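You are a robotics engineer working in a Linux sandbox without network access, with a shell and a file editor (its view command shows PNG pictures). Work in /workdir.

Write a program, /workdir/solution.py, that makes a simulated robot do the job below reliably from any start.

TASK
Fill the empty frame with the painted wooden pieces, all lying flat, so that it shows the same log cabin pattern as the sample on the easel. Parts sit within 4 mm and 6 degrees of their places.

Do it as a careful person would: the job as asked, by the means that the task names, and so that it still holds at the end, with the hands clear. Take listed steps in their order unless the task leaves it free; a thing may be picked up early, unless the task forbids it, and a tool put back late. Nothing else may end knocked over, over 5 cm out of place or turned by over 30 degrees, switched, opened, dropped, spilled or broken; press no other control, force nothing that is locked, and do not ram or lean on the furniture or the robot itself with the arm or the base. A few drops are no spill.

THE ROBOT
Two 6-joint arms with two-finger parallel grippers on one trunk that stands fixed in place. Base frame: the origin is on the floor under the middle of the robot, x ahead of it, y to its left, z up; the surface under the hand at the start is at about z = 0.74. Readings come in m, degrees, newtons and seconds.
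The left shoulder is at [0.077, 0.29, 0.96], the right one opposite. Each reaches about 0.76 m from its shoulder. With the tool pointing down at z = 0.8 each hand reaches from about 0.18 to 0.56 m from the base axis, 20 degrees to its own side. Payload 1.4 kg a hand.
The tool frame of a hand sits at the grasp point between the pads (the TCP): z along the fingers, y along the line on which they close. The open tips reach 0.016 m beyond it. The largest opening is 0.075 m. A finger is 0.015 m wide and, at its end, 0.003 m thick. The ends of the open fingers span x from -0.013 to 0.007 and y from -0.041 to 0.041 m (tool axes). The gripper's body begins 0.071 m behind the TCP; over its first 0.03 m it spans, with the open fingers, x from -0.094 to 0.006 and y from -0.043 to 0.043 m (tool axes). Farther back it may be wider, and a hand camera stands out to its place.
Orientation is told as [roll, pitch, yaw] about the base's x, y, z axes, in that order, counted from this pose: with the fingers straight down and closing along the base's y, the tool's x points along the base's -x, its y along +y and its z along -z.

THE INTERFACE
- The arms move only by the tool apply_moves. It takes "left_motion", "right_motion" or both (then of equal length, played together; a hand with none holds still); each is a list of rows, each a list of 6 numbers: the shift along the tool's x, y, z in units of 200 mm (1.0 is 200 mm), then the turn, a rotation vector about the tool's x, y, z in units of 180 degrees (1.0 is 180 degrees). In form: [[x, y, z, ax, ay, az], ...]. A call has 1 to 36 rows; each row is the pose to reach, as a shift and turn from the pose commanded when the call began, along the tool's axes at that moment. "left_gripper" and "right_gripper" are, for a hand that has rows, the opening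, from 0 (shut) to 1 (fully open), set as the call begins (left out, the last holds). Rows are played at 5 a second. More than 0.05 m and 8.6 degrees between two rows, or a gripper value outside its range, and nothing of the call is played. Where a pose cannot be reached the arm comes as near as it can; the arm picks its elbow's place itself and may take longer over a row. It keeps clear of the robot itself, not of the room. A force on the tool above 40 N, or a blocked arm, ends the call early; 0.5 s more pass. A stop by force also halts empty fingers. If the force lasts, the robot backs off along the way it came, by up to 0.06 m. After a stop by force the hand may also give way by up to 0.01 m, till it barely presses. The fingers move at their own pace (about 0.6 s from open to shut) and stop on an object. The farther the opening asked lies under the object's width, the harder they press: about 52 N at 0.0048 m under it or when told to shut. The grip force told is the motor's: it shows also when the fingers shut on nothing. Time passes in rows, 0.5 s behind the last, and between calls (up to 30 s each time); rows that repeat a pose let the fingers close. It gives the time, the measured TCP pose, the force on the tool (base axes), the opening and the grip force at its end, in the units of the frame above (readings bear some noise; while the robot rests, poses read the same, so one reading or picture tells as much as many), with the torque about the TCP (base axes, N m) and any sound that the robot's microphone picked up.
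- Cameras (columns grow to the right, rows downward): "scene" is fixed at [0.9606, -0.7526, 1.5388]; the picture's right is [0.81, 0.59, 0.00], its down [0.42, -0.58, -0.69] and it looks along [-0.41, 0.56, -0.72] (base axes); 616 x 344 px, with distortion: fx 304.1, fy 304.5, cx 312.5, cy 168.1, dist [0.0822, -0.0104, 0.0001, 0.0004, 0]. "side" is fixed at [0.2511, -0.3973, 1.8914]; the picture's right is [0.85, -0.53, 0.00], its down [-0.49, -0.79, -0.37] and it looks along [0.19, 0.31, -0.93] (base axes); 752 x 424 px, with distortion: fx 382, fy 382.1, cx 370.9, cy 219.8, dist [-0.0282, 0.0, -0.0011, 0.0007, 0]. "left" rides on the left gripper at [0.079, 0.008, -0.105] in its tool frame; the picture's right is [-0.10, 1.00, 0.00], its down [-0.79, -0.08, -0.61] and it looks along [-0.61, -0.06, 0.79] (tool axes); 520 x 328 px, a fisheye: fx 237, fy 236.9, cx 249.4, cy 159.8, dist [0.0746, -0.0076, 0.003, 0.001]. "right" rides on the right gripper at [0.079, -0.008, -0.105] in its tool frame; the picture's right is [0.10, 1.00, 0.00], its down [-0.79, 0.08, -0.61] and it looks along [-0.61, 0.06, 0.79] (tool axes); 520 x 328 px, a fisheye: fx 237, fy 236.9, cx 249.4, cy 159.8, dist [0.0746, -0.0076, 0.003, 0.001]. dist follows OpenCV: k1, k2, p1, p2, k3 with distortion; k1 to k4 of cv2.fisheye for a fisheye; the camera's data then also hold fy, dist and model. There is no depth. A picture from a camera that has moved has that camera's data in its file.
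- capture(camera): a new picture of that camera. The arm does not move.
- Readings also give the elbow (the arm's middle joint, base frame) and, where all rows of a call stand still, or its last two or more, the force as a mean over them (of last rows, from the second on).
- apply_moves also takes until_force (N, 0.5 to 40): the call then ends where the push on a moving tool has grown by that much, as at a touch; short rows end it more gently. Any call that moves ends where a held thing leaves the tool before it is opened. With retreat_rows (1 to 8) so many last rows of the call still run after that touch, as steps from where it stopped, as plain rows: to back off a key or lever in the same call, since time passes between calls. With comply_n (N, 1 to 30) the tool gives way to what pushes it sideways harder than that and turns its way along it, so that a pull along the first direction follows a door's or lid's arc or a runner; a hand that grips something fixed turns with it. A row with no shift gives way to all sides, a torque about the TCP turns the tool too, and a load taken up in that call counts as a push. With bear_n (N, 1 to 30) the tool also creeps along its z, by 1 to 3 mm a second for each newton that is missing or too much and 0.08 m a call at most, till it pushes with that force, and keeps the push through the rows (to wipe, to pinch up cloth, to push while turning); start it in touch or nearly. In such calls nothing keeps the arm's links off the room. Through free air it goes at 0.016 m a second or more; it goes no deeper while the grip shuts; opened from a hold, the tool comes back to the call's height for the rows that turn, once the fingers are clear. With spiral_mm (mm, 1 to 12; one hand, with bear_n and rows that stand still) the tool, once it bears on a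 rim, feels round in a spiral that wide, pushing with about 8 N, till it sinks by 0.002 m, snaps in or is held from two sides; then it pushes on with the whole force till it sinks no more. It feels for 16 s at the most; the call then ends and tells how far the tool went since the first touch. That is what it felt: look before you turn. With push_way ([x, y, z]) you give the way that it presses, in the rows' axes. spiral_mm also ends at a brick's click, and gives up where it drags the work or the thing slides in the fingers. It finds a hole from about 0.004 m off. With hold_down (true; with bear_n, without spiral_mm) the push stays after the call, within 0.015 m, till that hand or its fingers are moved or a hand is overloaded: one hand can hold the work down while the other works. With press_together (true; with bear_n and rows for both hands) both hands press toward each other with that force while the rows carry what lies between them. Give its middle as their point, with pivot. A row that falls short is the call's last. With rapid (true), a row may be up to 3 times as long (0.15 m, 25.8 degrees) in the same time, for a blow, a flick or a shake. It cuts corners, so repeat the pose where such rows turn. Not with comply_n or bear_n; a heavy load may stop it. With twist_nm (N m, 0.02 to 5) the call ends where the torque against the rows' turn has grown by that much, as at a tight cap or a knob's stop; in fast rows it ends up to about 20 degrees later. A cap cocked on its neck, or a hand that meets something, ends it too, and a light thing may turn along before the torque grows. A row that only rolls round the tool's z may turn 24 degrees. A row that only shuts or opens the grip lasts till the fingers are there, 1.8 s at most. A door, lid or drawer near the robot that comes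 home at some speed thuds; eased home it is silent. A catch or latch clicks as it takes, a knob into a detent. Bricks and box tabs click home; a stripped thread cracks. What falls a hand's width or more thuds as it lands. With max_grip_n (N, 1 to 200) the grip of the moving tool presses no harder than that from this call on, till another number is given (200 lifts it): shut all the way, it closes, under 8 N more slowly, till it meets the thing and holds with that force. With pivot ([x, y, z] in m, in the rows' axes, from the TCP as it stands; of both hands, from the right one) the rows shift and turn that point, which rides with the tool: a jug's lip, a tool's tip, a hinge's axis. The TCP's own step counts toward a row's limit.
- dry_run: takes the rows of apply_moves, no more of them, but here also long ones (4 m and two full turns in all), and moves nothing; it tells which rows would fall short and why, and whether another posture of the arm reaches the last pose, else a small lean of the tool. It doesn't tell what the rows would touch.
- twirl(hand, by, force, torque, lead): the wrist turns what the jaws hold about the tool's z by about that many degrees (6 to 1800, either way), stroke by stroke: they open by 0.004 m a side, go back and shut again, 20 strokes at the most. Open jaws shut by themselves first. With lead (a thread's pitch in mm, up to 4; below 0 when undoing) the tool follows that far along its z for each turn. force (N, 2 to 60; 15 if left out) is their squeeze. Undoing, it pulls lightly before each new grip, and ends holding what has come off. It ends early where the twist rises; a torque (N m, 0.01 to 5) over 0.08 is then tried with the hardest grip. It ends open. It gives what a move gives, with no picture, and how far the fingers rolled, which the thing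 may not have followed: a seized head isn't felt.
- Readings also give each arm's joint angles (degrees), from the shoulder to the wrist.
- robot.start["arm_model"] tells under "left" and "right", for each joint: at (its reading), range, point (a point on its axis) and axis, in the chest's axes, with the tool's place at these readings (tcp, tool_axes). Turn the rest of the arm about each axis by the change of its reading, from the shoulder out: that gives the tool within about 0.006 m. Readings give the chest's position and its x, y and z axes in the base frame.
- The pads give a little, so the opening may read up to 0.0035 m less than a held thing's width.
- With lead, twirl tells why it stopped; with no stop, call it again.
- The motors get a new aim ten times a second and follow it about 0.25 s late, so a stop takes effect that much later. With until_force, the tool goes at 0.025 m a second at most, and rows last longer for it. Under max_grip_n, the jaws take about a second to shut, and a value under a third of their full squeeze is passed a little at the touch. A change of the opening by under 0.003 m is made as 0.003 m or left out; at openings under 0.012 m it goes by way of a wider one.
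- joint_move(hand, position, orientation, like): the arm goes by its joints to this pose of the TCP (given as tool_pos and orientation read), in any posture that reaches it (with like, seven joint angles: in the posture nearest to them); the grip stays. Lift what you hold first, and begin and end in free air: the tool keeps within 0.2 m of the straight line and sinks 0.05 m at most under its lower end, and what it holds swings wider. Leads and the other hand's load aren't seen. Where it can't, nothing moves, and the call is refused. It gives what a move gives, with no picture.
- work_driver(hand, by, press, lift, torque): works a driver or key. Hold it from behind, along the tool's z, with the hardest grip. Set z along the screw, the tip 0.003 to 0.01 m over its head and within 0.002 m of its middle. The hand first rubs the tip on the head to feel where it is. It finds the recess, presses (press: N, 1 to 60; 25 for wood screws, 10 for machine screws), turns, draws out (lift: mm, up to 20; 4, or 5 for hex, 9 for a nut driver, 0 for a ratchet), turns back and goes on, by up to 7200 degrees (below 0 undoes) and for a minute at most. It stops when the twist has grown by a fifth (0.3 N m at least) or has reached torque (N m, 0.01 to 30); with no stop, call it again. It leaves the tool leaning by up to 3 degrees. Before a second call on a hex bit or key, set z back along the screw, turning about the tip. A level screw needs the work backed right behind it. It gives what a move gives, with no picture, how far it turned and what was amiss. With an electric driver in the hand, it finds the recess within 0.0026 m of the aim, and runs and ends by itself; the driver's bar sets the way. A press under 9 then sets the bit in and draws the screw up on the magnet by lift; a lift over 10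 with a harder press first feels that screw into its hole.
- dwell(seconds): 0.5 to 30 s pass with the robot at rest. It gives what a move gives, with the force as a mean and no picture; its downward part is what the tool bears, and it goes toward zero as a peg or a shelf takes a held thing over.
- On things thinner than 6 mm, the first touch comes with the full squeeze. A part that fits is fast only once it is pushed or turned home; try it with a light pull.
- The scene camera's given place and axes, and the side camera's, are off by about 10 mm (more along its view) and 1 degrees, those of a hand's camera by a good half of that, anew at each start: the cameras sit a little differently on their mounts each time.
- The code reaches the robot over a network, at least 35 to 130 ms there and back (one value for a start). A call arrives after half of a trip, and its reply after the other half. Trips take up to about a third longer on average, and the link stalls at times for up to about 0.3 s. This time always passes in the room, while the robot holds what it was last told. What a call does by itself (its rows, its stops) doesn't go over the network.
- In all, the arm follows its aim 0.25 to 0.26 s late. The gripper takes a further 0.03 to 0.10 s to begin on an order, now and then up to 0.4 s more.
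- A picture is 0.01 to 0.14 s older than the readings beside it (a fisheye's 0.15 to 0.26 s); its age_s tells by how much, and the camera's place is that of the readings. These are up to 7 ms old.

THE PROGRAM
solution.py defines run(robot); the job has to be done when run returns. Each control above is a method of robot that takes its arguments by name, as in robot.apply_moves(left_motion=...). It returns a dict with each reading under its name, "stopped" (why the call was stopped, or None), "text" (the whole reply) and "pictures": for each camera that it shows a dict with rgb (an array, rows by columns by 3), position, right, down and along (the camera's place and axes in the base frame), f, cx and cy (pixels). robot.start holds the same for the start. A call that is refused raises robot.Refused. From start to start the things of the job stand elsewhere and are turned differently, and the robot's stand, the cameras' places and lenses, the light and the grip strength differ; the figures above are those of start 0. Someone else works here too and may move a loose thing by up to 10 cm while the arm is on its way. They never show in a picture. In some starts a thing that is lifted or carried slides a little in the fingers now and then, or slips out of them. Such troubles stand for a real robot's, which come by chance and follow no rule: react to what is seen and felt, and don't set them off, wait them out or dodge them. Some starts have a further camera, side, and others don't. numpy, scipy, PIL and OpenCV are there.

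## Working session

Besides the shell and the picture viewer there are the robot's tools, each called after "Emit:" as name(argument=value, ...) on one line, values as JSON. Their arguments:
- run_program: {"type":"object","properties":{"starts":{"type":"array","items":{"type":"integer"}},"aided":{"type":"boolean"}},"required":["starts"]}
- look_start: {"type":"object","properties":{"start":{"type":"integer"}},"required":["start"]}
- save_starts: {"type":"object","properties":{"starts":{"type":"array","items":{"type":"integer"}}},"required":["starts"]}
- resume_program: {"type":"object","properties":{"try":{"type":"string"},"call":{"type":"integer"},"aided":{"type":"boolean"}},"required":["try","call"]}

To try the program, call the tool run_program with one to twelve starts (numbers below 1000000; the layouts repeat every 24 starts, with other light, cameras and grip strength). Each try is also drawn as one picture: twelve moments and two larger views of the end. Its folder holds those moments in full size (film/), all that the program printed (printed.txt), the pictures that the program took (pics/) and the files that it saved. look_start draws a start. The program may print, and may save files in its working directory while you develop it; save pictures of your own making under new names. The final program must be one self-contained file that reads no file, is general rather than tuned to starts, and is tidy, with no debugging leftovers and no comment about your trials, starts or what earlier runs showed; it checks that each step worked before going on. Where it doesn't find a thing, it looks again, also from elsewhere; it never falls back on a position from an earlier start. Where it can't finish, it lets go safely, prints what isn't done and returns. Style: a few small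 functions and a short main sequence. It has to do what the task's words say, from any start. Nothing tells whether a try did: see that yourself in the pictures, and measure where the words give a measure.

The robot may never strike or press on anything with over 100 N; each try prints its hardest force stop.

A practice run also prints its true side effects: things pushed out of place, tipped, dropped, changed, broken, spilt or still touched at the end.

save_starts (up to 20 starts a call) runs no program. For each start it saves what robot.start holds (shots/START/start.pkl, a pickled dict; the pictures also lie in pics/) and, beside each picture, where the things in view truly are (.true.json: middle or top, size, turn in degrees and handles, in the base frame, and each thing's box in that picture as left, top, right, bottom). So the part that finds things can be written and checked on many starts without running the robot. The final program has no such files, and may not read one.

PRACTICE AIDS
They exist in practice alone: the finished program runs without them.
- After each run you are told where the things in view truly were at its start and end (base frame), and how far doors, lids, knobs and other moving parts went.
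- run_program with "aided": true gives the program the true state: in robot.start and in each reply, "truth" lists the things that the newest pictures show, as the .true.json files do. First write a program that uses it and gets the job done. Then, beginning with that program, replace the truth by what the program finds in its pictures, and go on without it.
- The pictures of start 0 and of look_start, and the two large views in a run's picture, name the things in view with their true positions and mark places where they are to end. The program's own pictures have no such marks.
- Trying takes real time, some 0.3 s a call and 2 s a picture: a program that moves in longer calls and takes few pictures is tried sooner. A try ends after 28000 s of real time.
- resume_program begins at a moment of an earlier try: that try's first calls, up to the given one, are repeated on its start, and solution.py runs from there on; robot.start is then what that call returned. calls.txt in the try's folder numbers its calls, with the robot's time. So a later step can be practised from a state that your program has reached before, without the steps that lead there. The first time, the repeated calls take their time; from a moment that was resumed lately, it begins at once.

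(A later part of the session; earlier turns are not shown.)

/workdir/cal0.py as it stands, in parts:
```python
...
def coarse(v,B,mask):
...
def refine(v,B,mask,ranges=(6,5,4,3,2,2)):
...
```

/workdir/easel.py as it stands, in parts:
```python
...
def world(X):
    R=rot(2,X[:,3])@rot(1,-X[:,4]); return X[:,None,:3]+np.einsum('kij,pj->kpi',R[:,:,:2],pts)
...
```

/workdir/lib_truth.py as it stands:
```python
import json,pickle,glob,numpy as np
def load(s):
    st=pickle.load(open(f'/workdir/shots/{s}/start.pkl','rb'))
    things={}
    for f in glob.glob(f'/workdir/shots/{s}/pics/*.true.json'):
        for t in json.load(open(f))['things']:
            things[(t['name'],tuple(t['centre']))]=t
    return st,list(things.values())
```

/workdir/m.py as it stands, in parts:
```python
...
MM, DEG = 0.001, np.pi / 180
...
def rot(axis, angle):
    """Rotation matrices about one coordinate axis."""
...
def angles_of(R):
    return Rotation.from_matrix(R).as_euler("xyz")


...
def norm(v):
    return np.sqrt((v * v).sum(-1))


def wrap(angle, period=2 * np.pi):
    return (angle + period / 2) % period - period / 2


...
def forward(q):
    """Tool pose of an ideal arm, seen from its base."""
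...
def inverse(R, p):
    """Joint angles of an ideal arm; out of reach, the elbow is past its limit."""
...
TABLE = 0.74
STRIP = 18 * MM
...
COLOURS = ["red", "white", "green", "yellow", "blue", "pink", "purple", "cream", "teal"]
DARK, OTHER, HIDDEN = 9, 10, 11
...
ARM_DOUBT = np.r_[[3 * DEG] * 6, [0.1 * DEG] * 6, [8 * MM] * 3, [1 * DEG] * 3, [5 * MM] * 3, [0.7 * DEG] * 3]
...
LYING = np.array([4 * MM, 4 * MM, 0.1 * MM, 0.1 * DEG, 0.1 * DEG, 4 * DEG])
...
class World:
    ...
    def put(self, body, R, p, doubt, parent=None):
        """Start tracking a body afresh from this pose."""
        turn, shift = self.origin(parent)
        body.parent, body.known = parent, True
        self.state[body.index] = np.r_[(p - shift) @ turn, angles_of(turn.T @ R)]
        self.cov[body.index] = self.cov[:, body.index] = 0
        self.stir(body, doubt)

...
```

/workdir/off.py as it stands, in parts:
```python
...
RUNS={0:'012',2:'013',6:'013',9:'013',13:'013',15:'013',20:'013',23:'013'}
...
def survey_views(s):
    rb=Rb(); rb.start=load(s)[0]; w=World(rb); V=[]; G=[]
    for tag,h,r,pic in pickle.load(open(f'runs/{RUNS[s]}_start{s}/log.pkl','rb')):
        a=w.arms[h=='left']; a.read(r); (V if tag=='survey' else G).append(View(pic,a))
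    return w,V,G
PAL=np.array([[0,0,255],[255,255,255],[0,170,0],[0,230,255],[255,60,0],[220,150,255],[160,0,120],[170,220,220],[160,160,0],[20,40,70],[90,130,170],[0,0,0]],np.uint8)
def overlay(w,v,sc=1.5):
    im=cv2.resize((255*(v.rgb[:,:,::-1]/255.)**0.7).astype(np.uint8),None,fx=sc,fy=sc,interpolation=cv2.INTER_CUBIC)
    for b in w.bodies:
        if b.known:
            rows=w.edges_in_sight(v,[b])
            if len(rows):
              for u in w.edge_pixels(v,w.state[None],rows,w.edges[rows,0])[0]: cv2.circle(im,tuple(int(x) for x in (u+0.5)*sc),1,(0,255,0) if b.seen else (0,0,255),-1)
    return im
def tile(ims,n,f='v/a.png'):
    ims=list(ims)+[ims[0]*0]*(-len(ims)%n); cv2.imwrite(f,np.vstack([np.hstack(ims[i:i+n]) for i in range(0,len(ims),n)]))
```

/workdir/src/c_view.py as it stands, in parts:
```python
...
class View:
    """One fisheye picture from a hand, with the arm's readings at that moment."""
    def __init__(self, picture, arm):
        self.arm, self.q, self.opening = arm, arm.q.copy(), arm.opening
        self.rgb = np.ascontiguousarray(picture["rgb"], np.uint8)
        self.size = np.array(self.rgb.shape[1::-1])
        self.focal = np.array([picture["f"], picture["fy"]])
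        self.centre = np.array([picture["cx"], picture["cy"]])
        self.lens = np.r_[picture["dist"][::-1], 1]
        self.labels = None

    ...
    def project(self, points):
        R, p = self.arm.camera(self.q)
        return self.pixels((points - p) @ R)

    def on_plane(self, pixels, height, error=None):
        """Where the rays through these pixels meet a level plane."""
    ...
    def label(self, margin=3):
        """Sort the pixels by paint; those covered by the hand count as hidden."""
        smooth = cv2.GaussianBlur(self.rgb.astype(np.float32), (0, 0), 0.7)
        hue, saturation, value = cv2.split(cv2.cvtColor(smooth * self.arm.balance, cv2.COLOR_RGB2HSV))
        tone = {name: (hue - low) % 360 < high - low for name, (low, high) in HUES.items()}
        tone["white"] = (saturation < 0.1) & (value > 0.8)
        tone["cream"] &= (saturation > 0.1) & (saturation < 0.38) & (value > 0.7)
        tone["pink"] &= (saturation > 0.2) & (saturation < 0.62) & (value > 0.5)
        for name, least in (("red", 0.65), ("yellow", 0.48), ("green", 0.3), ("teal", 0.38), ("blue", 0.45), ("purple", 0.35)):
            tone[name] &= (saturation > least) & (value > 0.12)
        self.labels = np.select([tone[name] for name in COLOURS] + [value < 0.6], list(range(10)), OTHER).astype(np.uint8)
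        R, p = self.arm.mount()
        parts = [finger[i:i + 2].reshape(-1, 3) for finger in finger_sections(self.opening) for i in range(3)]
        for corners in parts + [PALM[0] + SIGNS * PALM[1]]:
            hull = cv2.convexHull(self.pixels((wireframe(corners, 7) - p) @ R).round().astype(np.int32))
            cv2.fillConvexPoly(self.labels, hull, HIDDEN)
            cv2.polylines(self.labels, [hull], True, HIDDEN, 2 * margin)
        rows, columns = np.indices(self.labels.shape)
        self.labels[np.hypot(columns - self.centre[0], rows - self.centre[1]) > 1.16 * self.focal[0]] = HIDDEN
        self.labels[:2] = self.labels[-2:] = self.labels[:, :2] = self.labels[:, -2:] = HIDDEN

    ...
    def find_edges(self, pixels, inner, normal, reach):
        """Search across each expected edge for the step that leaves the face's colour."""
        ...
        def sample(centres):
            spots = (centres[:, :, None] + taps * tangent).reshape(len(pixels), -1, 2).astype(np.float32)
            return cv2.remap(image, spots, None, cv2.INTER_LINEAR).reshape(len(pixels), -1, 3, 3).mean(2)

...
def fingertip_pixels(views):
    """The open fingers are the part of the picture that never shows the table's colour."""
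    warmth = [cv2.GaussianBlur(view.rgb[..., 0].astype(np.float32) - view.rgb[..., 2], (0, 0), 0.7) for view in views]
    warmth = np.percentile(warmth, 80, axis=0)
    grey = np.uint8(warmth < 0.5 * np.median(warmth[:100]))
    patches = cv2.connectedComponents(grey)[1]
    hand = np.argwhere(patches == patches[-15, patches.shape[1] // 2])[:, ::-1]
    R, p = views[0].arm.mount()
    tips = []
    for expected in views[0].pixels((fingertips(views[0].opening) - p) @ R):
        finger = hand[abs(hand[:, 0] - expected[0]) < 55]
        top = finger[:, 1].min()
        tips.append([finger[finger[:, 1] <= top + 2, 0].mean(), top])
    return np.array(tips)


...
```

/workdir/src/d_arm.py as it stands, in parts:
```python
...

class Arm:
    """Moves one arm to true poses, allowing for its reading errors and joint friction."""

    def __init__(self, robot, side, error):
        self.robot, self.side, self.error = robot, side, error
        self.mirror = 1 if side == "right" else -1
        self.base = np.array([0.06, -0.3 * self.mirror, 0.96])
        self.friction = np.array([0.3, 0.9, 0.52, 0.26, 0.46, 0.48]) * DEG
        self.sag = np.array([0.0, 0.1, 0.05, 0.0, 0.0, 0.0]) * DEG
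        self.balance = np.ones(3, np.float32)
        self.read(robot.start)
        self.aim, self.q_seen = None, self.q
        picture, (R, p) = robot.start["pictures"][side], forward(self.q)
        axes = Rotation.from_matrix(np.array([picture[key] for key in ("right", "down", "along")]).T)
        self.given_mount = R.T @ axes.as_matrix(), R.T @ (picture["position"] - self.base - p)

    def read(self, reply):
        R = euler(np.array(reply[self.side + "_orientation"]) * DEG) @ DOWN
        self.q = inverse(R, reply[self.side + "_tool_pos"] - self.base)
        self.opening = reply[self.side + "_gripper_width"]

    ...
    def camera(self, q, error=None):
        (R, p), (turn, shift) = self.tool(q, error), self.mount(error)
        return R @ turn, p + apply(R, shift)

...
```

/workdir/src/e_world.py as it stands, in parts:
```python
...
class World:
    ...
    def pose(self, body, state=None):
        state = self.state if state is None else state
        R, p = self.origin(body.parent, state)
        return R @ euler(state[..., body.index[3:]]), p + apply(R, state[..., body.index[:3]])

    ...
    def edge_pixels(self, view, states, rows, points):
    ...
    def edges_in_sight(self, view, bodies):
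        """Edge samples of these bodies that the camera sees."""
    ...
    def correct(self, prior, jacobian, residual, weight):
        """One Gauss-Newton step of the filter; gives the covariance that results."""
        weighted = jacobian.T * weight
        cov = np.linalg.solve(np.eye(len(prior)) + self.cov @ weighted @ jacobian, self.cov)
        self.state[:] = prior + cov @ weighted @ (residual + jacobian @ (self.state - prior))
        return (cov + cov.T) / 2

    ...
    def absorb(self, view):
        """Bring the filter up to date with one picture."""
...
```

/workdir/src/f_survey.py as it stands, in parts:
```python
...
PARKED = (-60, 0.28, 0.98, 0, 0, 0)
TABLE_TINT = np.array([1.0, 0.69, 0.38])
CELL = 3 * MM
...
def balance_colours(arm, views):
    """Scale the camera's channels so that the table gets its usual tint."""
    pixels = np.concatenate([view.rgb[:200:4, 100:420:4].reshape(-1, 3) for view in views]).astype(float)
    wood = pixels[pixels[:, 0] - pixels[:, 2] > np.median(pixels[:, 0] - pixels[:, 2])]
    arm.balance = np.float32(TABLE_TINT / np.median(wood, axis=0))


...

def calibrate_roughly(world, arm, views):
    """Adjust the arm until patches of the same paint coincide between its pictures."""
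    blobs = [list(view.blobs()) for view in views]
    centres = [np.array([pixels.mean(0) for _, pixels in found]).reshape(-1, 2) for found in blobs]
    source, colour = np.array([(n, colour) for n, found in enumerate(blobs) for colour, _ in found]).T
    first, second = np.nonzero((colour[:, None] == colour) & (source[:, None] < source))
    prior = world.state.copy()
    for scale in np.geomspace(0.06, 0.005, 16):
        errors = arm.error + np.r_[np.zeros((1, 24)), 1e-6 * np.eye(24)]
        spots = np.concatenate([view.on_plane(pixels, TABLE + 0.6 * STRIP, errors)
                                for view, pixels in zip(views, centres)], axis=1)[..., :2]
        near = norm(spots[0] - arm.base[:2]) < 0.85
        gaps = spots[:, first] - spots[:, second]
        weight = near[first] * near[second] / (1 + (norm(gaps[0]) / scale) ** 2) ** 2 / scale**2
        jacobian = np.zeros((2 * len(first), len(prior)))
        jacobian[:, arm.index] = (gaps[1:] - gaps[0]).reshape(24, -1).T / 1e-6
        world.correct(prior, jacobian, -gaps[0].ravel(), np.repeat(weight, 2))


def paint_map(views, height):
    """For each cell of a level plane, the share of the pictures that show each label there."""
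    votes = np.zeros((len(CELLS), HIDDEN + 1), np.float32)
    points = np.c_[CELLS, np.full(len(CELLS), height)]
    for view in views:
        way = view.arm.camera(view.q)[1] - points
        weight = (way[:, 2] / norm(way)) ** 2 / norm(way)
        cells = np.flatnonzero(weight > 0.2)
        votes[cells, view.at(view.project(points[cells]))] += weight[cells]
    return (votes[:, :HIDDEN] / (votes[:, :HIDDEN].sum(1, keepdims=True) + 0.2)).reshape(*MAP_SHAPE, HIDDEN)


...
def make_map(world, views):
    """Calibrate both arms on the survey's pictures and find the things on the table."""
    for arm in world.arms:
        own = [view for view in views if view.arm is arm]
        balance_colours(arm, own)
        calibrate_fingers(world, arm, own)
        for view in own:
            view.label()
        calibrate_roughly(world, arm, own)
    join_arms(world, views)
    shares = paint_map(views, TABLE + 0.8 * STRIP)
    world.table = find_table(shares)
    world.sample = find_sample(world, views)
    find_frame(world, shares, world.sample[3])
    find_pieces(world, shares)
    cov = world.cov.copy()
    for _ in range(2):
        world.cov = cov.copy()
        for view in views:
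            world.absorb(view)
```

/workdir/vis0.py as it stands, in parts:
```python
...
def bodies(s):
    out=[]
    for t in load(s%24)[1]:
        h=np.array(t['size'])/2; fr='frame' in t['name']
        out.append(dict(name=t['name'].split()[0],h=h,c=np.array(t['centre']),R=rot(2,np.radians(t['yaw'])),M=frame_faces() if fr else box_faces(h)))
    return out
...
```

View /workdir/v/a.png

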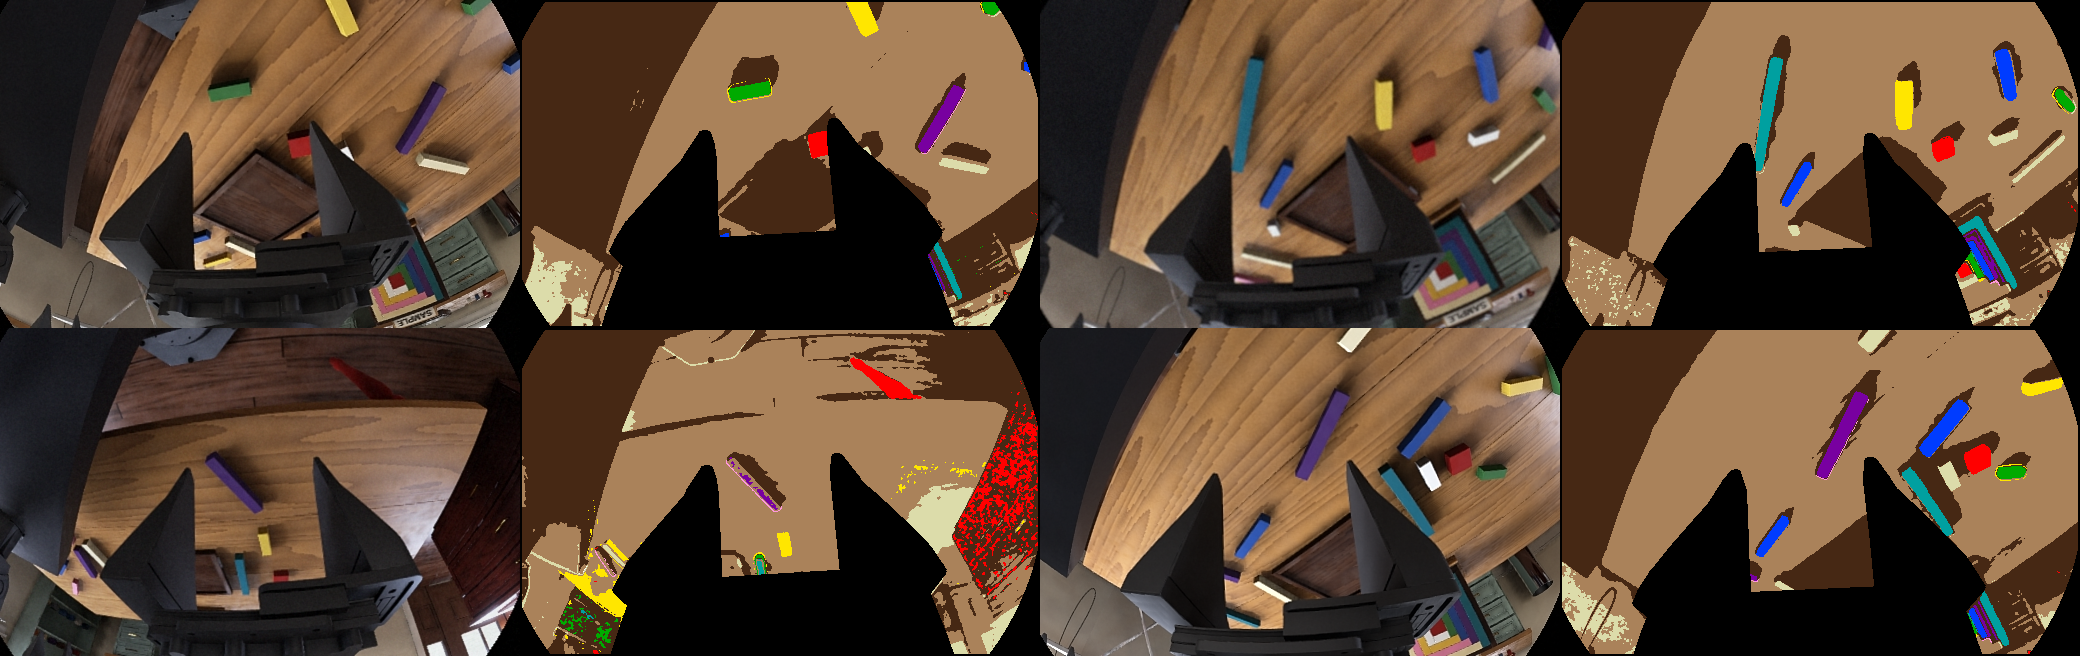

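```bash
cd /workdir; python - <<'E'
import re
s=open('src/f_survey.py').read()
s=s.replace("[1.0, 0.69, 0.38]","[1.0, 0.72, 0.46]")
s=s.replace("""    wood = pixels[pixels[:, 0] - pixels[:, 2] > np.median(pixels[:, 0] - pixels[:, 2])]
    arm.balance = np.float32(TABLE_TINT / np.median(wood, axis=0))""","""    warmth = pixels[:, 0] - pixels[:, 2]
    arm.balance = np.float32(TABLE_TINT / np.median(pixels[warmth > 0.6 * np.percentile(warmth, 97)], axis=0))""")
i=s.index("def calibrate_roughly"); j=s.index("def paint_map")
s=s[:i]+'''def calibrate_roughly(world, views):
    """Adjust the arms until patches of the same paint coincide between the pictures."""
    blobs = [list(view.blobs()) for view in views]
    centres = [np.array([pixels.mean(0) for _, pixels in found]).reshape(-1, 2) for found in blobs]
    source, colour = np.array([(n, colour) for n, found in enumerate(blobs) for colour, _ in found]).T
    first, second = np.nonzero((colour[:, None] == colour) & (source[:, None] < source))
    prior = world.state.copy()
    for scale in np.geomspace(0.06, 0.005, 16):
        errors = world.state[:48] + np.r_[np.zeros((1, 48)), 1e-6 * np.eye(48)]
        spots = np.concatenate([view.on_plane(pixels, TABLE + 0.6 * STRIP, errors[:, view.arm.index])
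                                for view, pixels in zip(views, centres)], axis=1)[..., :2]
        near = norm(spots[0] - np.array([views[n].arm.base[:2] for n in source])) < 0.85
        gaps = spots[:, first] - spots[:, second]
        weight = near[first] * near[second] / (1 + (norm(gaps[0]) / scale) ** 2) ** 2 / scale**2
        jacobian = np.zeros((2 * len(first), len(prior)))
        jacobian[:, :48] = (gaps[1:] - gaps[0]).reshape(48, -1).T / 1e-6
        world.correct(prior, jacobian, -gaps[0].ravel(), np.repeat(weight, 2))


'''+s[j:]
s=s.replace("""        calibrate_roughly(world, arm, own)
    join_arms(world, views)
""","""    calibrate_roughly(world, views)
""")
open('src/f_survey.py','w').write(s)
s=open('src/c_view.py').read()
s=s.replace("0.5 * np.median(warmth[:100])","0.4 * np.percentile(warmth[:100], 80)")
s=s.replace("""        self.labels = np.select([tone[name] for name in COLOURS] + [value < 0.6], list(range(10)), OTHER).astype(np.uint8)""",
"""        dark = (value < 0.7) & ((hue < 22) | (hue > 180) | (saturation < 0.3))
        self.labels = np.select([tone[name] for name in COLOURS] + [dark], list(range(10)), OTHER).astype(np.uint8)""")
open('src/c_view.py','w').write(s)
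E
cat >> off.py <<'E'
def compare(w,s,verbose=False):
    T=load(s%24)[1]; A=[];B=[];dy=[];miss=[]
    for t in T:
        n=t['name'].split()[0]; b=w.frame if n=='empty' else [p for p in w.pieces if COLOURS[p.colour]==n and abs(2*p.half[0]-t['size'][0])<.002][0]
        if not b.known: miss.append(f"{n}{t['size'][0]}"); continue
        R,p=w.pose(b); A.append(p[:2]); B.append(t['centre'][:2]); dy.append(wrap(angles_of(R)[2]-t['yaw']*DEG,np.pi/2 if n in('empty','red') else np.pi))
    A,B=np.array(A),np.array(B); a=np.median(dy); 
    for _ in range(3):
        E=(A-A.mean(0))@rot(2,a)[:2,:2]-(B-B.mean(0)); E-=np.median(E,0); C=B-B.mean(0); g=norm(E)<0.02; a+=(C[g,0]*E[g,1]-C[g,1]*E[g,0]).sum()/(C[g]**2).sum()
    print(s,'missing',miss,[str(p) for p in w.pieces if not p.known and p.colour==8],'shift',np.median(A-B,0)/MM,'rot %.2f'%(a/DEG),'err med %.1f max %.1f frame %.1f'%(np.median(norm(E))/MM,norm(E).max()/MM,norm(E[0])/MM),'yaw rms %.2f'%(np.std(dy)/DEG),'scale %.4f'%((C*E).sum()/(C**2).sum()),'sample',w.sample[:3],(w.sample[3:]/DEG).round())
E
cat > t2.py <<'E'
from off import *
ims=[];S={}
for s in RUNS:
    w,V,G=survey_views(s); t=time.time(); make_map(w,V); compare(w,s)
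    for arm in w.arms: e=arm.error; print('    ',arm.side,e[:6]/DEG,e[12:15]/MM,e[15:18]/DEG,e[18:21]/MM,e[21:]/DEG)
    S[s]=(w,V,G)
    sh=paint_map(V,TABLE+.8*STRIP); im=(sh@PAL[:11]).astype(np.uint8); im[abs(w.table-0.003)<0.002]=[0,255,0]; ims.append(im[::-1,::-1][20:340])
print(time.time()-t); tile(ims,3); pickle.dump(S,open('S.pkl','wb'))
E
python t2.py
```

```text
0 missing ['red0.036'] [] shift [ -9.98 -13.5 ] rot -1.62 err med 1.9 max 7.7 frame 7.7 yaw rms 0.37 scale 0.0078 sample [ 0.85 -0.11  0.85] [-7. 69.]
     right [-1.62  1.13 -2.    4.82 -1.58  4.79] [ -4.88  -8.07 -10.01] [-0.26 -0.73 -0.29] [-2.65  9.34 -2.56] [-0.03  0.06 -0.09]
     left [-1.36  1.56 -2.94  0.8   1.69  2.39] [-9.06  3.62 -4.  ] [ 0.19 -0.51  0.03] [ 0.85  0.06 -4.55] [-0.16 -1.08 -0.05]
2 missing [] [] shift [-4.72  2.68] rot 0.27 err med 1.9 max 4.3 frame 2.4 yaw rms 0.94 scale 0.0060 sample [0.74 0.14 0.85] [-6. 59.]
     right [ 0.18  1.48 -2.02  2.51 -0.2  -3.65] [-1.47  1.97 -8.42] [-0.29 -1.16 -0.19] [-1.82 12.85 -5.21] [ 0.16  0.04 -0.1 ]
     left [-0.59  0.6  -1.86  2.95 -2.09 -2.88] [-2.06  1.47 -9.  ] [-0.09 -0.47  0.29] [ 4.56  0.52 -5.43] [ 0.02 -0.12 -0.34]
6 missing [] [] shift [-2.37  2.05] rot 0.49 err med 2.6 max 12.8 frame 0.9 yaw rms 1.22 scale 0.0053 sample [ 0.79 -0.02  0.85] [-2. 60.]
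     right [ 0.73  1.27 -3.15  1.82  1.14  2.7 ] [-6.7  -3.43 -9.92] [ 0.11 -0.66  0.02] [5.66 0.26 3.88] [-0.1  -0.82 -0.29]
     left [ 0.2   1.68 -2.82  2.42  0.47  2.92] [-6.52  0.18 -7.49] [ 0.31 -0.96  0.31] [ 9.87  1.23 -3.78] [-0.3  -0.93 -0.66]
9 missing ['blue0.108', 'pink0.108', 'pink0.126', 'cream0.144', 'cream0.162'] ['teal piece of 180 mm'] shift [-12.56   1.96] rot 0.57 err med 2.5 max 5.1 frame 2.1 yaw rms 0.78 scale 0.0088 sample [0.78 0.03 0.85] [17. 55.]
     right [ 0.38  0.71 -2.55  4.69  0.27 -1.63] [  1.44  -1.68 -10.23] [-0.2  -0.12 -0.14] [ 5.87 -3.55 -0.56] [ 0.72 -0.16 -0.04]
     left [ 0.06  2.58 -3.34  4.51 -1.2   0.26] [-9.21 -1.5  -8.54] [-0.33 -1.13  0.26] [-9.87 -4.45  5.21] [ 0.32 -0.42 -0.1 ]
13 missing ['cream0.162'] [] shift [ 2.55 -4.89] rot -0.44 err med 2.6 max 25.1 frame 4.7 yaw rms 1.45 scale -0.0002 sample [ 0.7  -0.09  0.85] [-2. 61.]
     right [-0.67  0.6  -2.18  0.75 -1.77  1.04] [-5.13 -4.47 -9.08] [-0.23 -0.7  -0.13] [ 4.91 -0.33 -5.55] [-0.28 -0.47  0.02]
     left [ 0.03  1.19 -3.05 -0.67  0.62 -0.32] [-9.4   1.6  -5.97] [ 0.54 -0.33 -0.1 ] [ 6.65  3.72 -9.35] [-0.13  0.12 -0.08]
15 missing [] [] shift [4.16 9.93] rot 0.48 err med 2.2 max 426.5 frame 0.3 yaw rms 10.40 scale -0.0295 sample [ 0.59 -0.62  0.85] [-55.  64.]
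     right [ 0.32  0.55 -2.29  0.91 -1.54  1.18] [ -3.28   3.49 -10.96] [-0.13 -0.34 -0.07] [ 16.02   3.02 -10.43] [ 0.63 -0.23 -0.57]
     left [ 0.6  -0.6  -0.36 -0.69  1.11  0.49] [-3.98  8.58 -0.96] [ 0.69 -0.5   0.04] [1.73 0.89 1.14] [ 0.61 -0.34  0.29]
20 missing ['pink0.108', 'pink0.126', 'cream0.162'] [] shift [-10.9    2.65] rot 0.78 err med 4.0 max 18.0 frame 11.8 yaw rms 0.89 scale 0.0100 sample [0.82 0.02 0.85] [-0. 61.]
     right [ 1.27  1.1  -2.54  3.96  0.32  2.77] [ 0.75 -7.99 -9.28] [ 0.09 -0.38  0.08] [-0.12  5.46 -2.58] [ 0.33 -0.14  0.37]
     left [ 1.01  1.37 -1.87  4.87  1.89 -4.  ] [-1.87  3.53 -7.56] [ 0.32 -0.87  0.36] [-0.61  3.85  5.16] [-0.32 -0.01  0.19]
23 missing [] [] shift [-9.43  8.87] rot 1.85 err med 2.4 max 26.5 frame 2.0 yaw rms 5.03 scale 0.0012 sample [ 0.76 -0.12  0.85] [-1. 64.]
     right [ 2.27  0.44 -2.05  1.39  2.26  3.23] [ -3.73  -6.24 -10.32] [ 0.1  -0.51  0.23] [ 4.49  2.86 -5.26] [ 0.6  -0.43 -0.38]
     left [ 0.81  1.06 -1.79  4.46 -1.48  0.83] [ -8.56  -1.01 -11.48] [-0.09 -1.02  0.33] [ 3.52  4.27 -6.95] [-0.24 -0.07 -0.5 ]
7.656043767929077
```

View /workdir/v/a.png

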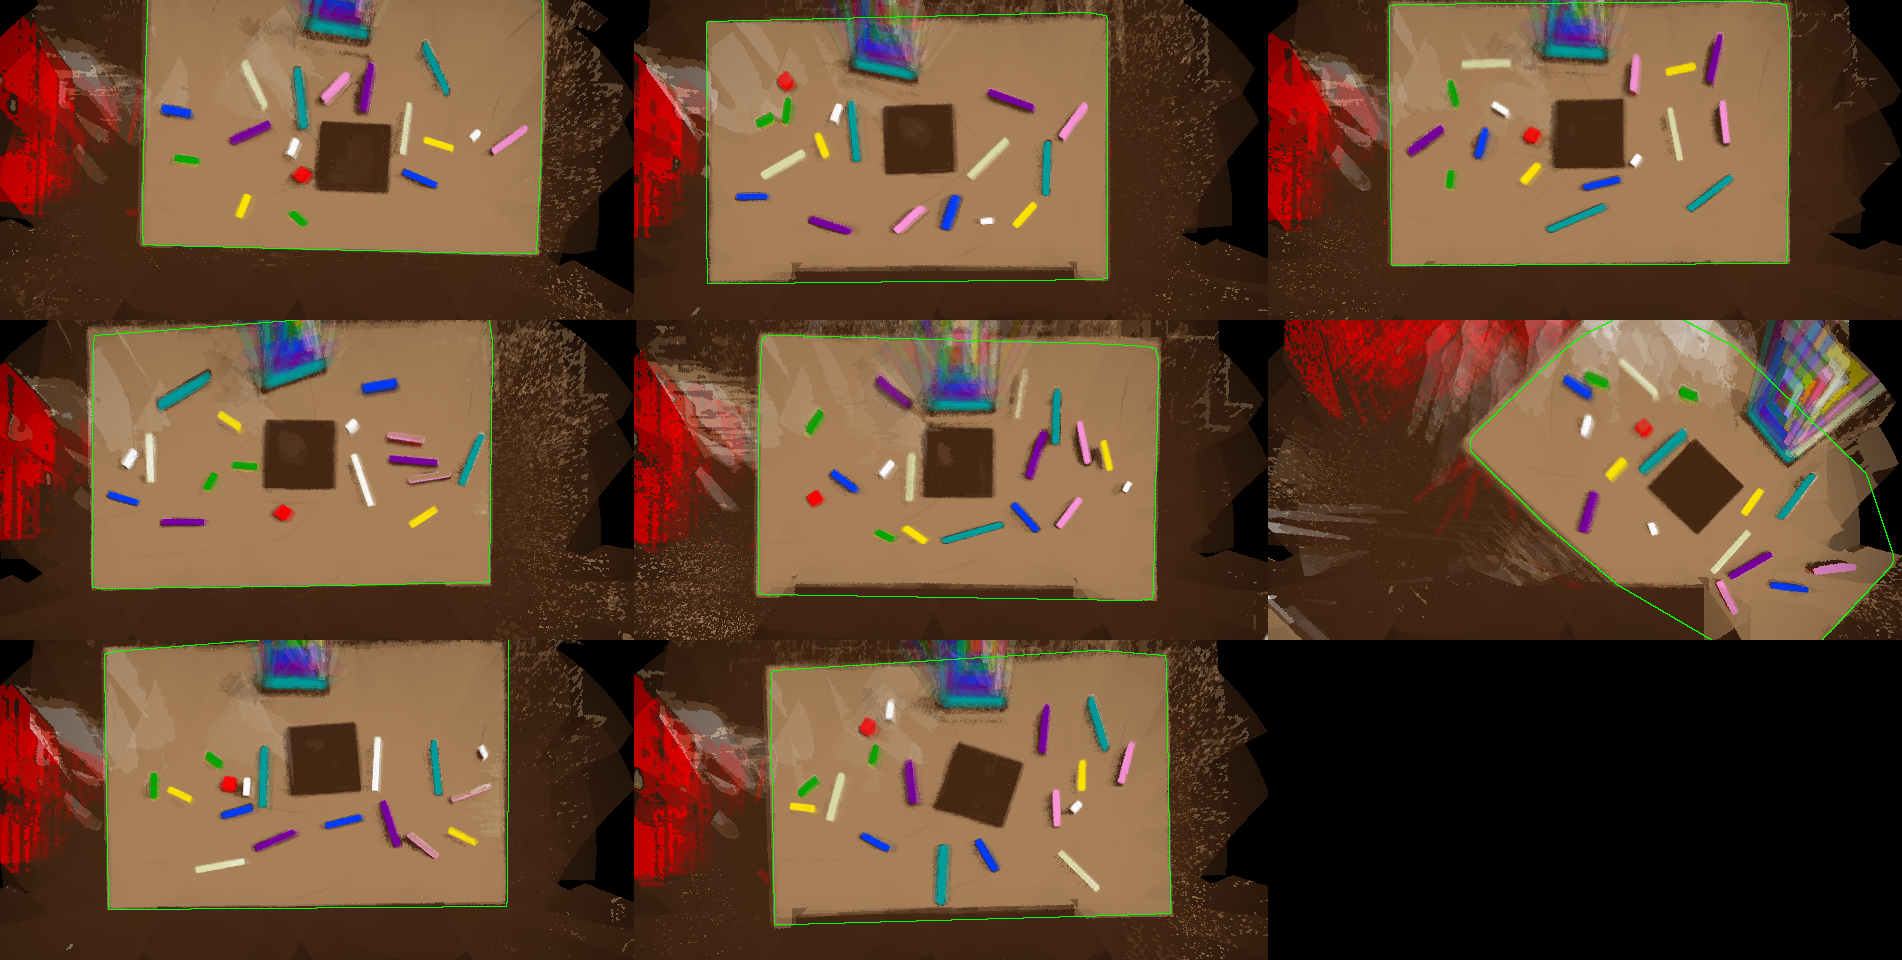

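```bash
cd /workdir; cat > t3.py <<'E'
from off import *
w,V,G=survey_views(9); L=pickle.load(open('runs/013_start9/log.pkl','rb'))
print(np.array([norm(v.arm.camera(v.q)[1]-l[3]['position'])/MM for v,l in zip(V,L[:11]+L[17:28])]))
S=pickle.load(open('S.pkl','rb')); w,V,G=S[9]; ims=[]
for v in (V[8],V[16]):
    w.absorb(v); ims.append(overlay(w,v,1.8)); print([round(b.fit,2) for b in w.bodies])
tile(ims,2)
E
python t3.py
```

```text
[0.15 1.43 0.53 0.9  0.72 0.34 0.69 0.74 0.29 0.67 1.27 0.61 0.88 1.24 0.95 1.29 0.37 1.13 0.91 0.74 1.43 1.81]
[0.0, np.float64(0.87), 0.0, np.float64(0.92), np.float64(0.85), np.float64(0.82), np.float64(0.81), 0.0, np.float64(0.62), 0.0, 0.0, 0.0, np.float64(0.84), 0.0, 0.0, 0.0, np.float64(0.0), 0.0]
[np.float64(0.56), np.float64(0.82), 0.0, 0.0, np.float64(0.78), np.float64(0.87), 0.0, np.float64(0.89), 0.0, 0.0, 0.0, 0.0, 0.0, np.float64(0.96), 0.0, 0.0, 0.0, 0.0]
```

View /workdir/v/a.png

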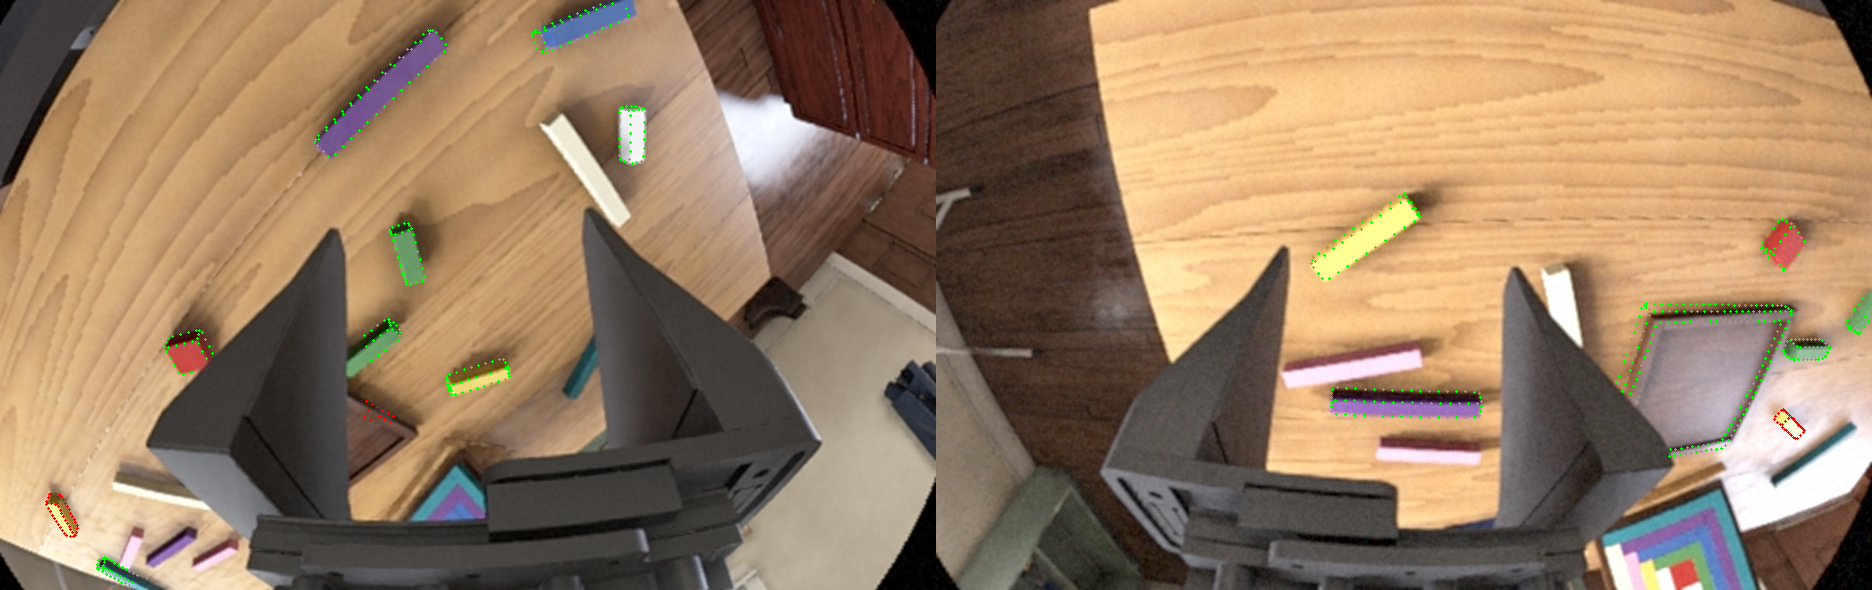

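```bash
cd /workdir; python - <<'E'
s=open('src/c_view.py').read()
s=s.replace("self.arm, self.q, self.opening = arm, arm.q.copy(), arm.opening","self.arm, self.q, self.opening = arm, arm.joints_in(picture), arm.opening")
open('src/c_view.py','w').write(s)
s=open('src/d_arm.py').read()
s=s.replace('''        picture, (R, p) = robot.start["pictures"][side], forward(self.q)
        axes = Rotation.from_matrix(np.array([picture[key] for key in ("right", "down", "along")]).T)
        self.given_mount = R.T @ axes.as_matrix(), R.T @ (picture["position"] - self.base - p)
''','''        (R, p), (axes, place) = forward(self.q), camera_of(robot.start["pictures"][side])
        self.given_mount = R.T @ axes, R.T @ (place - self.base - p)

    def joints_in(self, picture):
        """The joint readings at the moment of a picture."""
        axes, place = camera_of(picture)
        R = axes @ self.given_mount[0].T
        return inverse(R, place - R @ self.given_mount[1] - self.base)
''')
s=s.replace('''class Arm:''','''def camera_of(picture):
    axes = np.array([picture[key] for key in ("right", "down", "along")]).T
    return Rotation.from_matrix(axes).as_matrix(), np.array(picture["position"])


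class Arm:''')
open('src/d_arm.py','w').write(s)
E
cat > t3.py <<'E'
from off import *
w,V,G=survey_views(20); make_map(w,V); compare(w,20); ims=[]
for v in (V[14],V[13],V[2]):
    w.absorb(v); c=(v.project(w.pose(w.frame)[1])*3).astype(int); im=cv2.copyMakeBorder(overlay(w,v,3),400,400,400,400,0); ims.append(im[c[1]+150:c[1]+650,c[0]+100:c[0]+700]); print(w.frame.fit,w.pose(w.frame)[1]*1e3)
tile(ims,3)
E
python t3.py
```

```text
20 missing ['pink0.108', 'pink0.126', 'cream0.162'] [] shift [-8.92  0.83] rot 0.93 err med 3.6 max 18.5 frame 11.8 yaw rms 1.15 scale 0.0085 sample [0.82 0.01 0.85] [ 2. 60.]
0.9056603773584906 [589.23 -71.89 747.03]
0.9659090909090909 [589.23 -71.93 747.03]
0.0 [589.14 -72.02 747.  ]Traceback (most recent call last):
  File "/workdir/t3.py", line 5, in <module>
    tile(ims,3)
    ~~~~^^^^^^^
  File "/workdir/off.py", line 27, in tile
    ims=list(ims)+[ims[0]*0]*(-len(ims)%n); cv2.imwrite(f,np.vstack([np.hstack(ims[i:i+n]) for i in range(0,len(ims),n)]))
                                                                     ~~~~~~~~~^^^^^^^^^^^^
    return _nx.concatenate(arrs, 1, dtype=dtype, casting=casting)
           ~~~~~~~~~~~~~~~^^^^^^^^^^^^^^^^^^^^^^^^^^^^^^^^^^^^^^^
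ValueError: all the input array dimensions except for the concatenation axis must match exactly, but along dimension 0, the array at index 0 has size 500 and the array at index 2 has size 0
```

View /workdir/v/a.png

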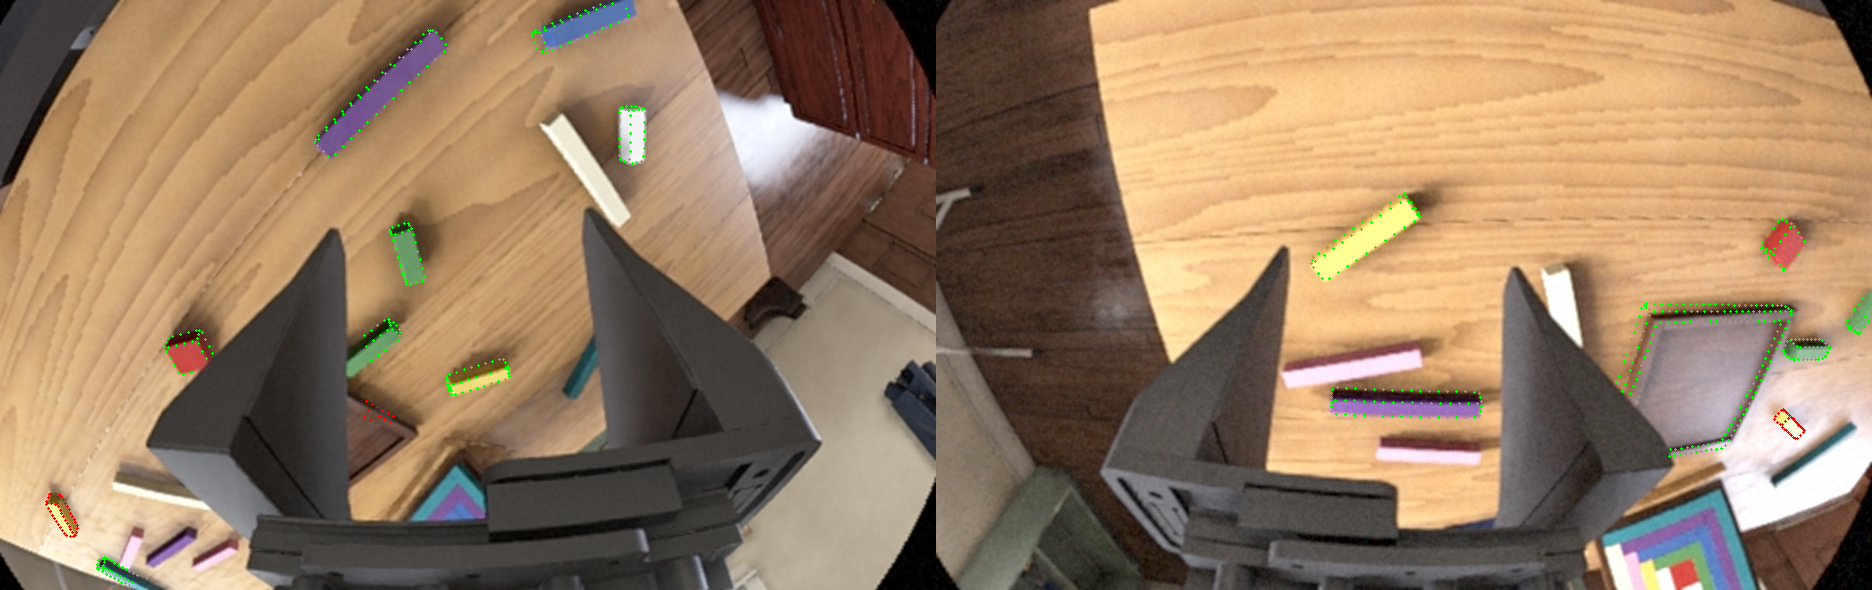

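```bash
cd /workdir; cat >> off.py <<'E'
def pin(w,s,doubt):
    for b in w.bodies: b.known=False
    for t in load(s%24)[1]:
        n=t['name'].split()[0]; b=w.frame if n=='empty' else [p for p in w.pieces if COLOURS[p.colour]==n and abs(2*p.half[0]-t['size'][0])<.002][0]
        w.put(b,rot(2,t['yaw']*DEG),np.array(t['centre']),doubt)
E
cat > t4.py <<'E'
from off import *
import cal0,vis0
from scipy.optimize import least_squares
D={}
for s in (0,2,6,13,20,23):
    w,V,G=survey_views(s); make_map(w,V); B=vis0.bodies(s); L=[l[3] for l in pickle.load(open(f'runs/{RUNS[s]}_start{s}/log.pkl','rb')) if l[0]=='survey']
    for v,p in zip(V,L):
        o=vis0.View(p); mask=v.labels!=HIDDEN; cal0.coarse(o,B,mask); r=cal0.refine(o,B,mask)
        if np.mean(abs(r['r'])<0.7)>0.72 and len(set(r['k']))>=4: D.setdefault((s,v.arm.side),[]).append((v.q,o.R,o.t,r['cov'],v.arm))
pickle.dump(D,open('D.pkl','wb'))
for k,d in D.items():
    arm=d[0][4]; q=np.array([x[0] for x in d]); sg=ARM_DOUBT.copy(); sg[6:12]=1e-9
    def err(e):
        R,p=arm.camera(q,e); return np.c_[(np.array([x[2] for x in d])-p)/MM,Rotation.from_matrix(np.array([x[1] for x in d])@R.transpose(0,2,1)).as_rotvec()/DEG]
    e=least_squares(lambda z:np.r_[(err(z*sg)/[1,1,1,.25,.25,.25]).ravel(),z],np.zeros(24),loss='soft_l1').x*sg
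    print(k,len(d),'mad',1.48*np.median(abs(err(e)),0),e[:6]/DEG,e[12:15]/MM,e[15:18]/DEG,e[18:21]/MM,e[21:]/DEG)
E
python t4.py
```

```text
(0, 'left') 10 mad [0.77 0.9  0.45 0.25 0.15 0.12] [ 0.49  0.2  -0.26 -0.46  1.87  2.4 ] [-4.12  0.06 -3.67] [ 0.09 -0.61  0.05] [-1.99 -0.42 -4.08] [-0.24 -1.07  0.12]
(0, 'right') 9 mad [0.68 0.87 0.94 0.22 0.3  0.08] [-0.42  1.15  1.6   1.31 -1.89  4.66] [12.12 -5.52  6.25] [-0.22 -0.66 -0.05] [-5.4  10.12 -1.14] [ 0.22  0.07 -0.05]
(2, 'left') 9 mad [1.21 0.69 0.57 0.28 0.27 0.14] [-0.8   0.38 -0.33  1.92 -2.48 -3.23] [ 5.44 -0.37 -7.46] [ 0.08 -0.66 -0.09] [ 3.57  2.22 -6.43] [ 0.32 -0.47 -0.21]
(2, 'right') 7 mad [1.19 2.51 1.23 0.05 0.26 0.19] [ 1.29  3.21 -0.06 -0.67  0.28 -1.94] [ 1.88 -3.57 12.48] [-0.   -1.18  0.13] [-5.76  7.08 -2.84] [-0.21  0.1  -0.27]
(6, 'left') 10 mad [0.84 0.79 1.12 0.15 0.23 0.18] [0.32 0.64 0.5  0.09 0.55 2.34] [ 1.07 -2.65 -3.13] [ 0.33 -1.15  0.04] [ 6.62  2.52 -4.1 ] [-0.2  -0.81  0.01]
(6, 'right') 11 mad [1.11 0.61 0.92 0.26 0.19 0.1 ] [ 0.31 -0.26  1.71 -2.03  1.08  2.27] [-2.9  -1.65  3.53] [ 0.18 -0.31  0.03] [2.27 1.04 5.23] [-0.29 -0.7   0.05]
(13, 'left') 9 mad [0.41 0.41 1.16 0.17 0.14 0.24] [ 0.38 -0.08  0.38 -3.09  0.81 -0.26] [-12.14   0.61   0.18] [ 0.44 -0.23  0.04] [ 2.7   2.62 -8.13] [-0.23  0.26 -0.11]
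(13, 'right') 9 mad [0.67 0.96 1.12 0.12 0.16 0.09] [-0.42 -0.39  1.13 -1.97 -1.67  0.95] [-6.05 -1.13  1.32] [-0.14 -0.4  -0.05] [ 1.29 -1.53 -3.21] [-0.48 -0.5   0.11]
(20, 'left') 10 mad [1.27 0.79 0.63 0.17 0.16 0.12] [ 0.57  1.07  1.32  2.07  1.81 -3.48] [12.26  3.27 -0.87] [ 0.2  -0.98  0.06] [-3.79  2.74  3.97] [-0.22 -0.12 -0.25]
(20, 'right') 9 mad [0.85 2.26 2.   0.57 0.13 0.19] [ 0.7   1.43 -0.88  2.3   0.47  3.26] [ 3.05 -5.91 -2.89] [ 0.   -0.92  0.08] [-4.9   3.38 -0.62] [-0.21  0.11  0.01]
(23, 'left') 9 mad [1.17 0.79 1.52 0.16 0.26 0.27] [-0.89  0.26 -0.89  4.45 -1.56  0.19] [ 12.42   0.45 -14.01] [-0.02 -1.19 -0.1 ] [-0.22  6.1  -6.46] [-0.18  0.02 -0.16]
(23, 'right') 9 mad [0.71 1.39 1.45 0.31 0.16 0.17] [ 0.94 -0.73  1.66 -1.52  2.41  3.08] [-0.24 -1.86 -1.99] [ 0.12 -0.31  0.1 ] [ 1.89  2.32 -7.25] [ 0.29 -0.04  0.02]
```

```bash
cd /workdir; cat > t5.py <<'E'
from off import *
D=pickle.load(open('D.pkl','rb')); rec=[]
for s in (0,2,6,13,20,23):
    w,V,G=survey_views(s); make_map(w,V)
    if s==20:
        for t in load(s)[1]:
            n=t['name'].split()[0]; b=w.frame if n=='empty' else [p for p in w.pieces if COLOURS[p.colour]==n and abs(2*p.half[0]-t['size'][0])<.002][0]
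            if b.known: print(n,t['centre'][:2],((w.pose(b)[1]-t['centre'])/MM).round(1),end='; ')
        print()
    pin(w,s,LYING*[.1,.1,1,1,1,.1])
    for v in V:
        d=[x for x in D[s,v.arm.side] if np.allclose(x[0],v.q)]
        if not d: continue
        v.arm.camera=lambda q,e=None,d=d[0]:(d[1],d[2]) if e is None else (d[1][None],d[2][None])
        rows=w.edges_in_sight(v,[b for b in w.bodies if b.known]); point,tangent,outward,nrm,extra=w.edges[rows].transpose(1,0,2)
        px,inner,ahead=(w.edge_pixels(v,w.state[None],rows,P)[0] for P in (point,point-outward*extra[:,1:2],point+1e-4*tangent))
        n=(ahead-px)[:,::-1]*[1,-1]; n/=norm(n)[:,None]; room=((px-inner)*n).sum(1); n*=np.sign(room)[:,None]
        f,st=v.find_edges(px,inner,n,3); off=((f-px)*n).sum(1)
        for k,r in enumerate(rows):
            b=w.bodies[w.owner[r]]; R,p=w.pose(b); eye=d[0][2]; sil=(R.T@(eye-p)-point[k])@outward[k]<0
            kind=('top' if nrm[k,2]>0.5 else 'side')+('' if nrm[k,2]>0.5 else {1:'-up',-1:'-foot',0:'-vert'}[int(outward[k,2])])+(' sil' if sil else ' crease')
            if abs(room[k])>1.8 and st[k]>4: rec.append((b.colour,kind,off[k],norm(eye-p),st[k]))
import collections
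for kind in sorted({r[1] for r in rec}):
    print('%-17s'%kind,' '.join('%s %5.2f/%.2f'%((COLOURS+['frm'])[c][:3],np.median(o),1.48*np.median(abs(o-np.median(o)))) for c in range(10) if len(o:=np.array([r[2] for r in rec if r[0]==c and r[1]==kind]))>5))
E
python t5.py
```

```text
empty [0.594, -0.075] [-2.8 -6.1 -0. ]; red [0.522, 0.207] [-15.5 -13.2  -0.1]; white [0.606, -0.551] [3.3 0.1 0.1]; white [0.508, 0.156] [-8.1  4.8  0. ]; green [0.593, 0.251] [-8.9  6.1 -0. ]; green [0.519, 0.433] [-13.7   4.6   0. ]; yellow [0.49, 0.356] [-10.1   8.3   0. ]; yellow [0.354, -0.486] [ 0.8 -3.8  0. ]; blue [0.437, 0.186] [-9.5  3.7 -0. ]; blue [0.404, -0.131] [ -0.  -15.6  -0.2]; purple [0.351, 0.074] [-9.3  1.5  0.1]; purple [0.395, -0.271] [-2.7 -1.2 -0.1]; cream [0.277, 0.239] [-12.2   0.8   0. ]; 
side-foot sil     red -0.32/0.37 whi -0.15/0.41 gre -0.30/0.35 yel -0.17/0.31 blu -0.24/0.32 pin -0.29/0.32 pur -0.22/0.26 cre -0.12/0.31 frm -0.22/0.40
side-up crease    red -0.06/0.22 whi -0.21/0.31 gre  0.06/0.24 yel -0.09/0.22 blu  0.05/0.26 pin -0.12/0.24 pur -0.01/0.20 cre -0.10/0.22 frm -0.11/0.35
side-vert crease  red  0.01/0.64 whi -0.11/0.50 gre -0.05/0.52 yel  0.02/0.52 blu -0.00/0.53 pin -0.01/0.61 pur  0.11/0.58 cre  0.00/0.63 frm  0.48/0.96
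side-vert sil     red -0.41/0.44 whi -0.21/0.51 gre -0.37/0.40 yel -0.18/0.42 blu -0.34/0.34 pin -0.31/0.44 pur -0.39/0.36 cre -0.27/0.50 frm -0.28/0.45
top crease        red  0.03/0.28 whi  0.19/0.41 gre -0.06/0.35 yel  0.07/0.27 blu -0.10/0.33 pin  0.08/0.27 pur -0.09/0.35 cre  0.06/0.36 frm -0.04/0.45
top sil           red -0.32/0.33 whi  0.10/0.28 gre -0.22/0.40 yel  0.01/0.23 blu -0.20/0.29 pin  0.03/0.23 pur -0.25/0.26 cre  0.04/0.28 frm -0.12/0.49
```

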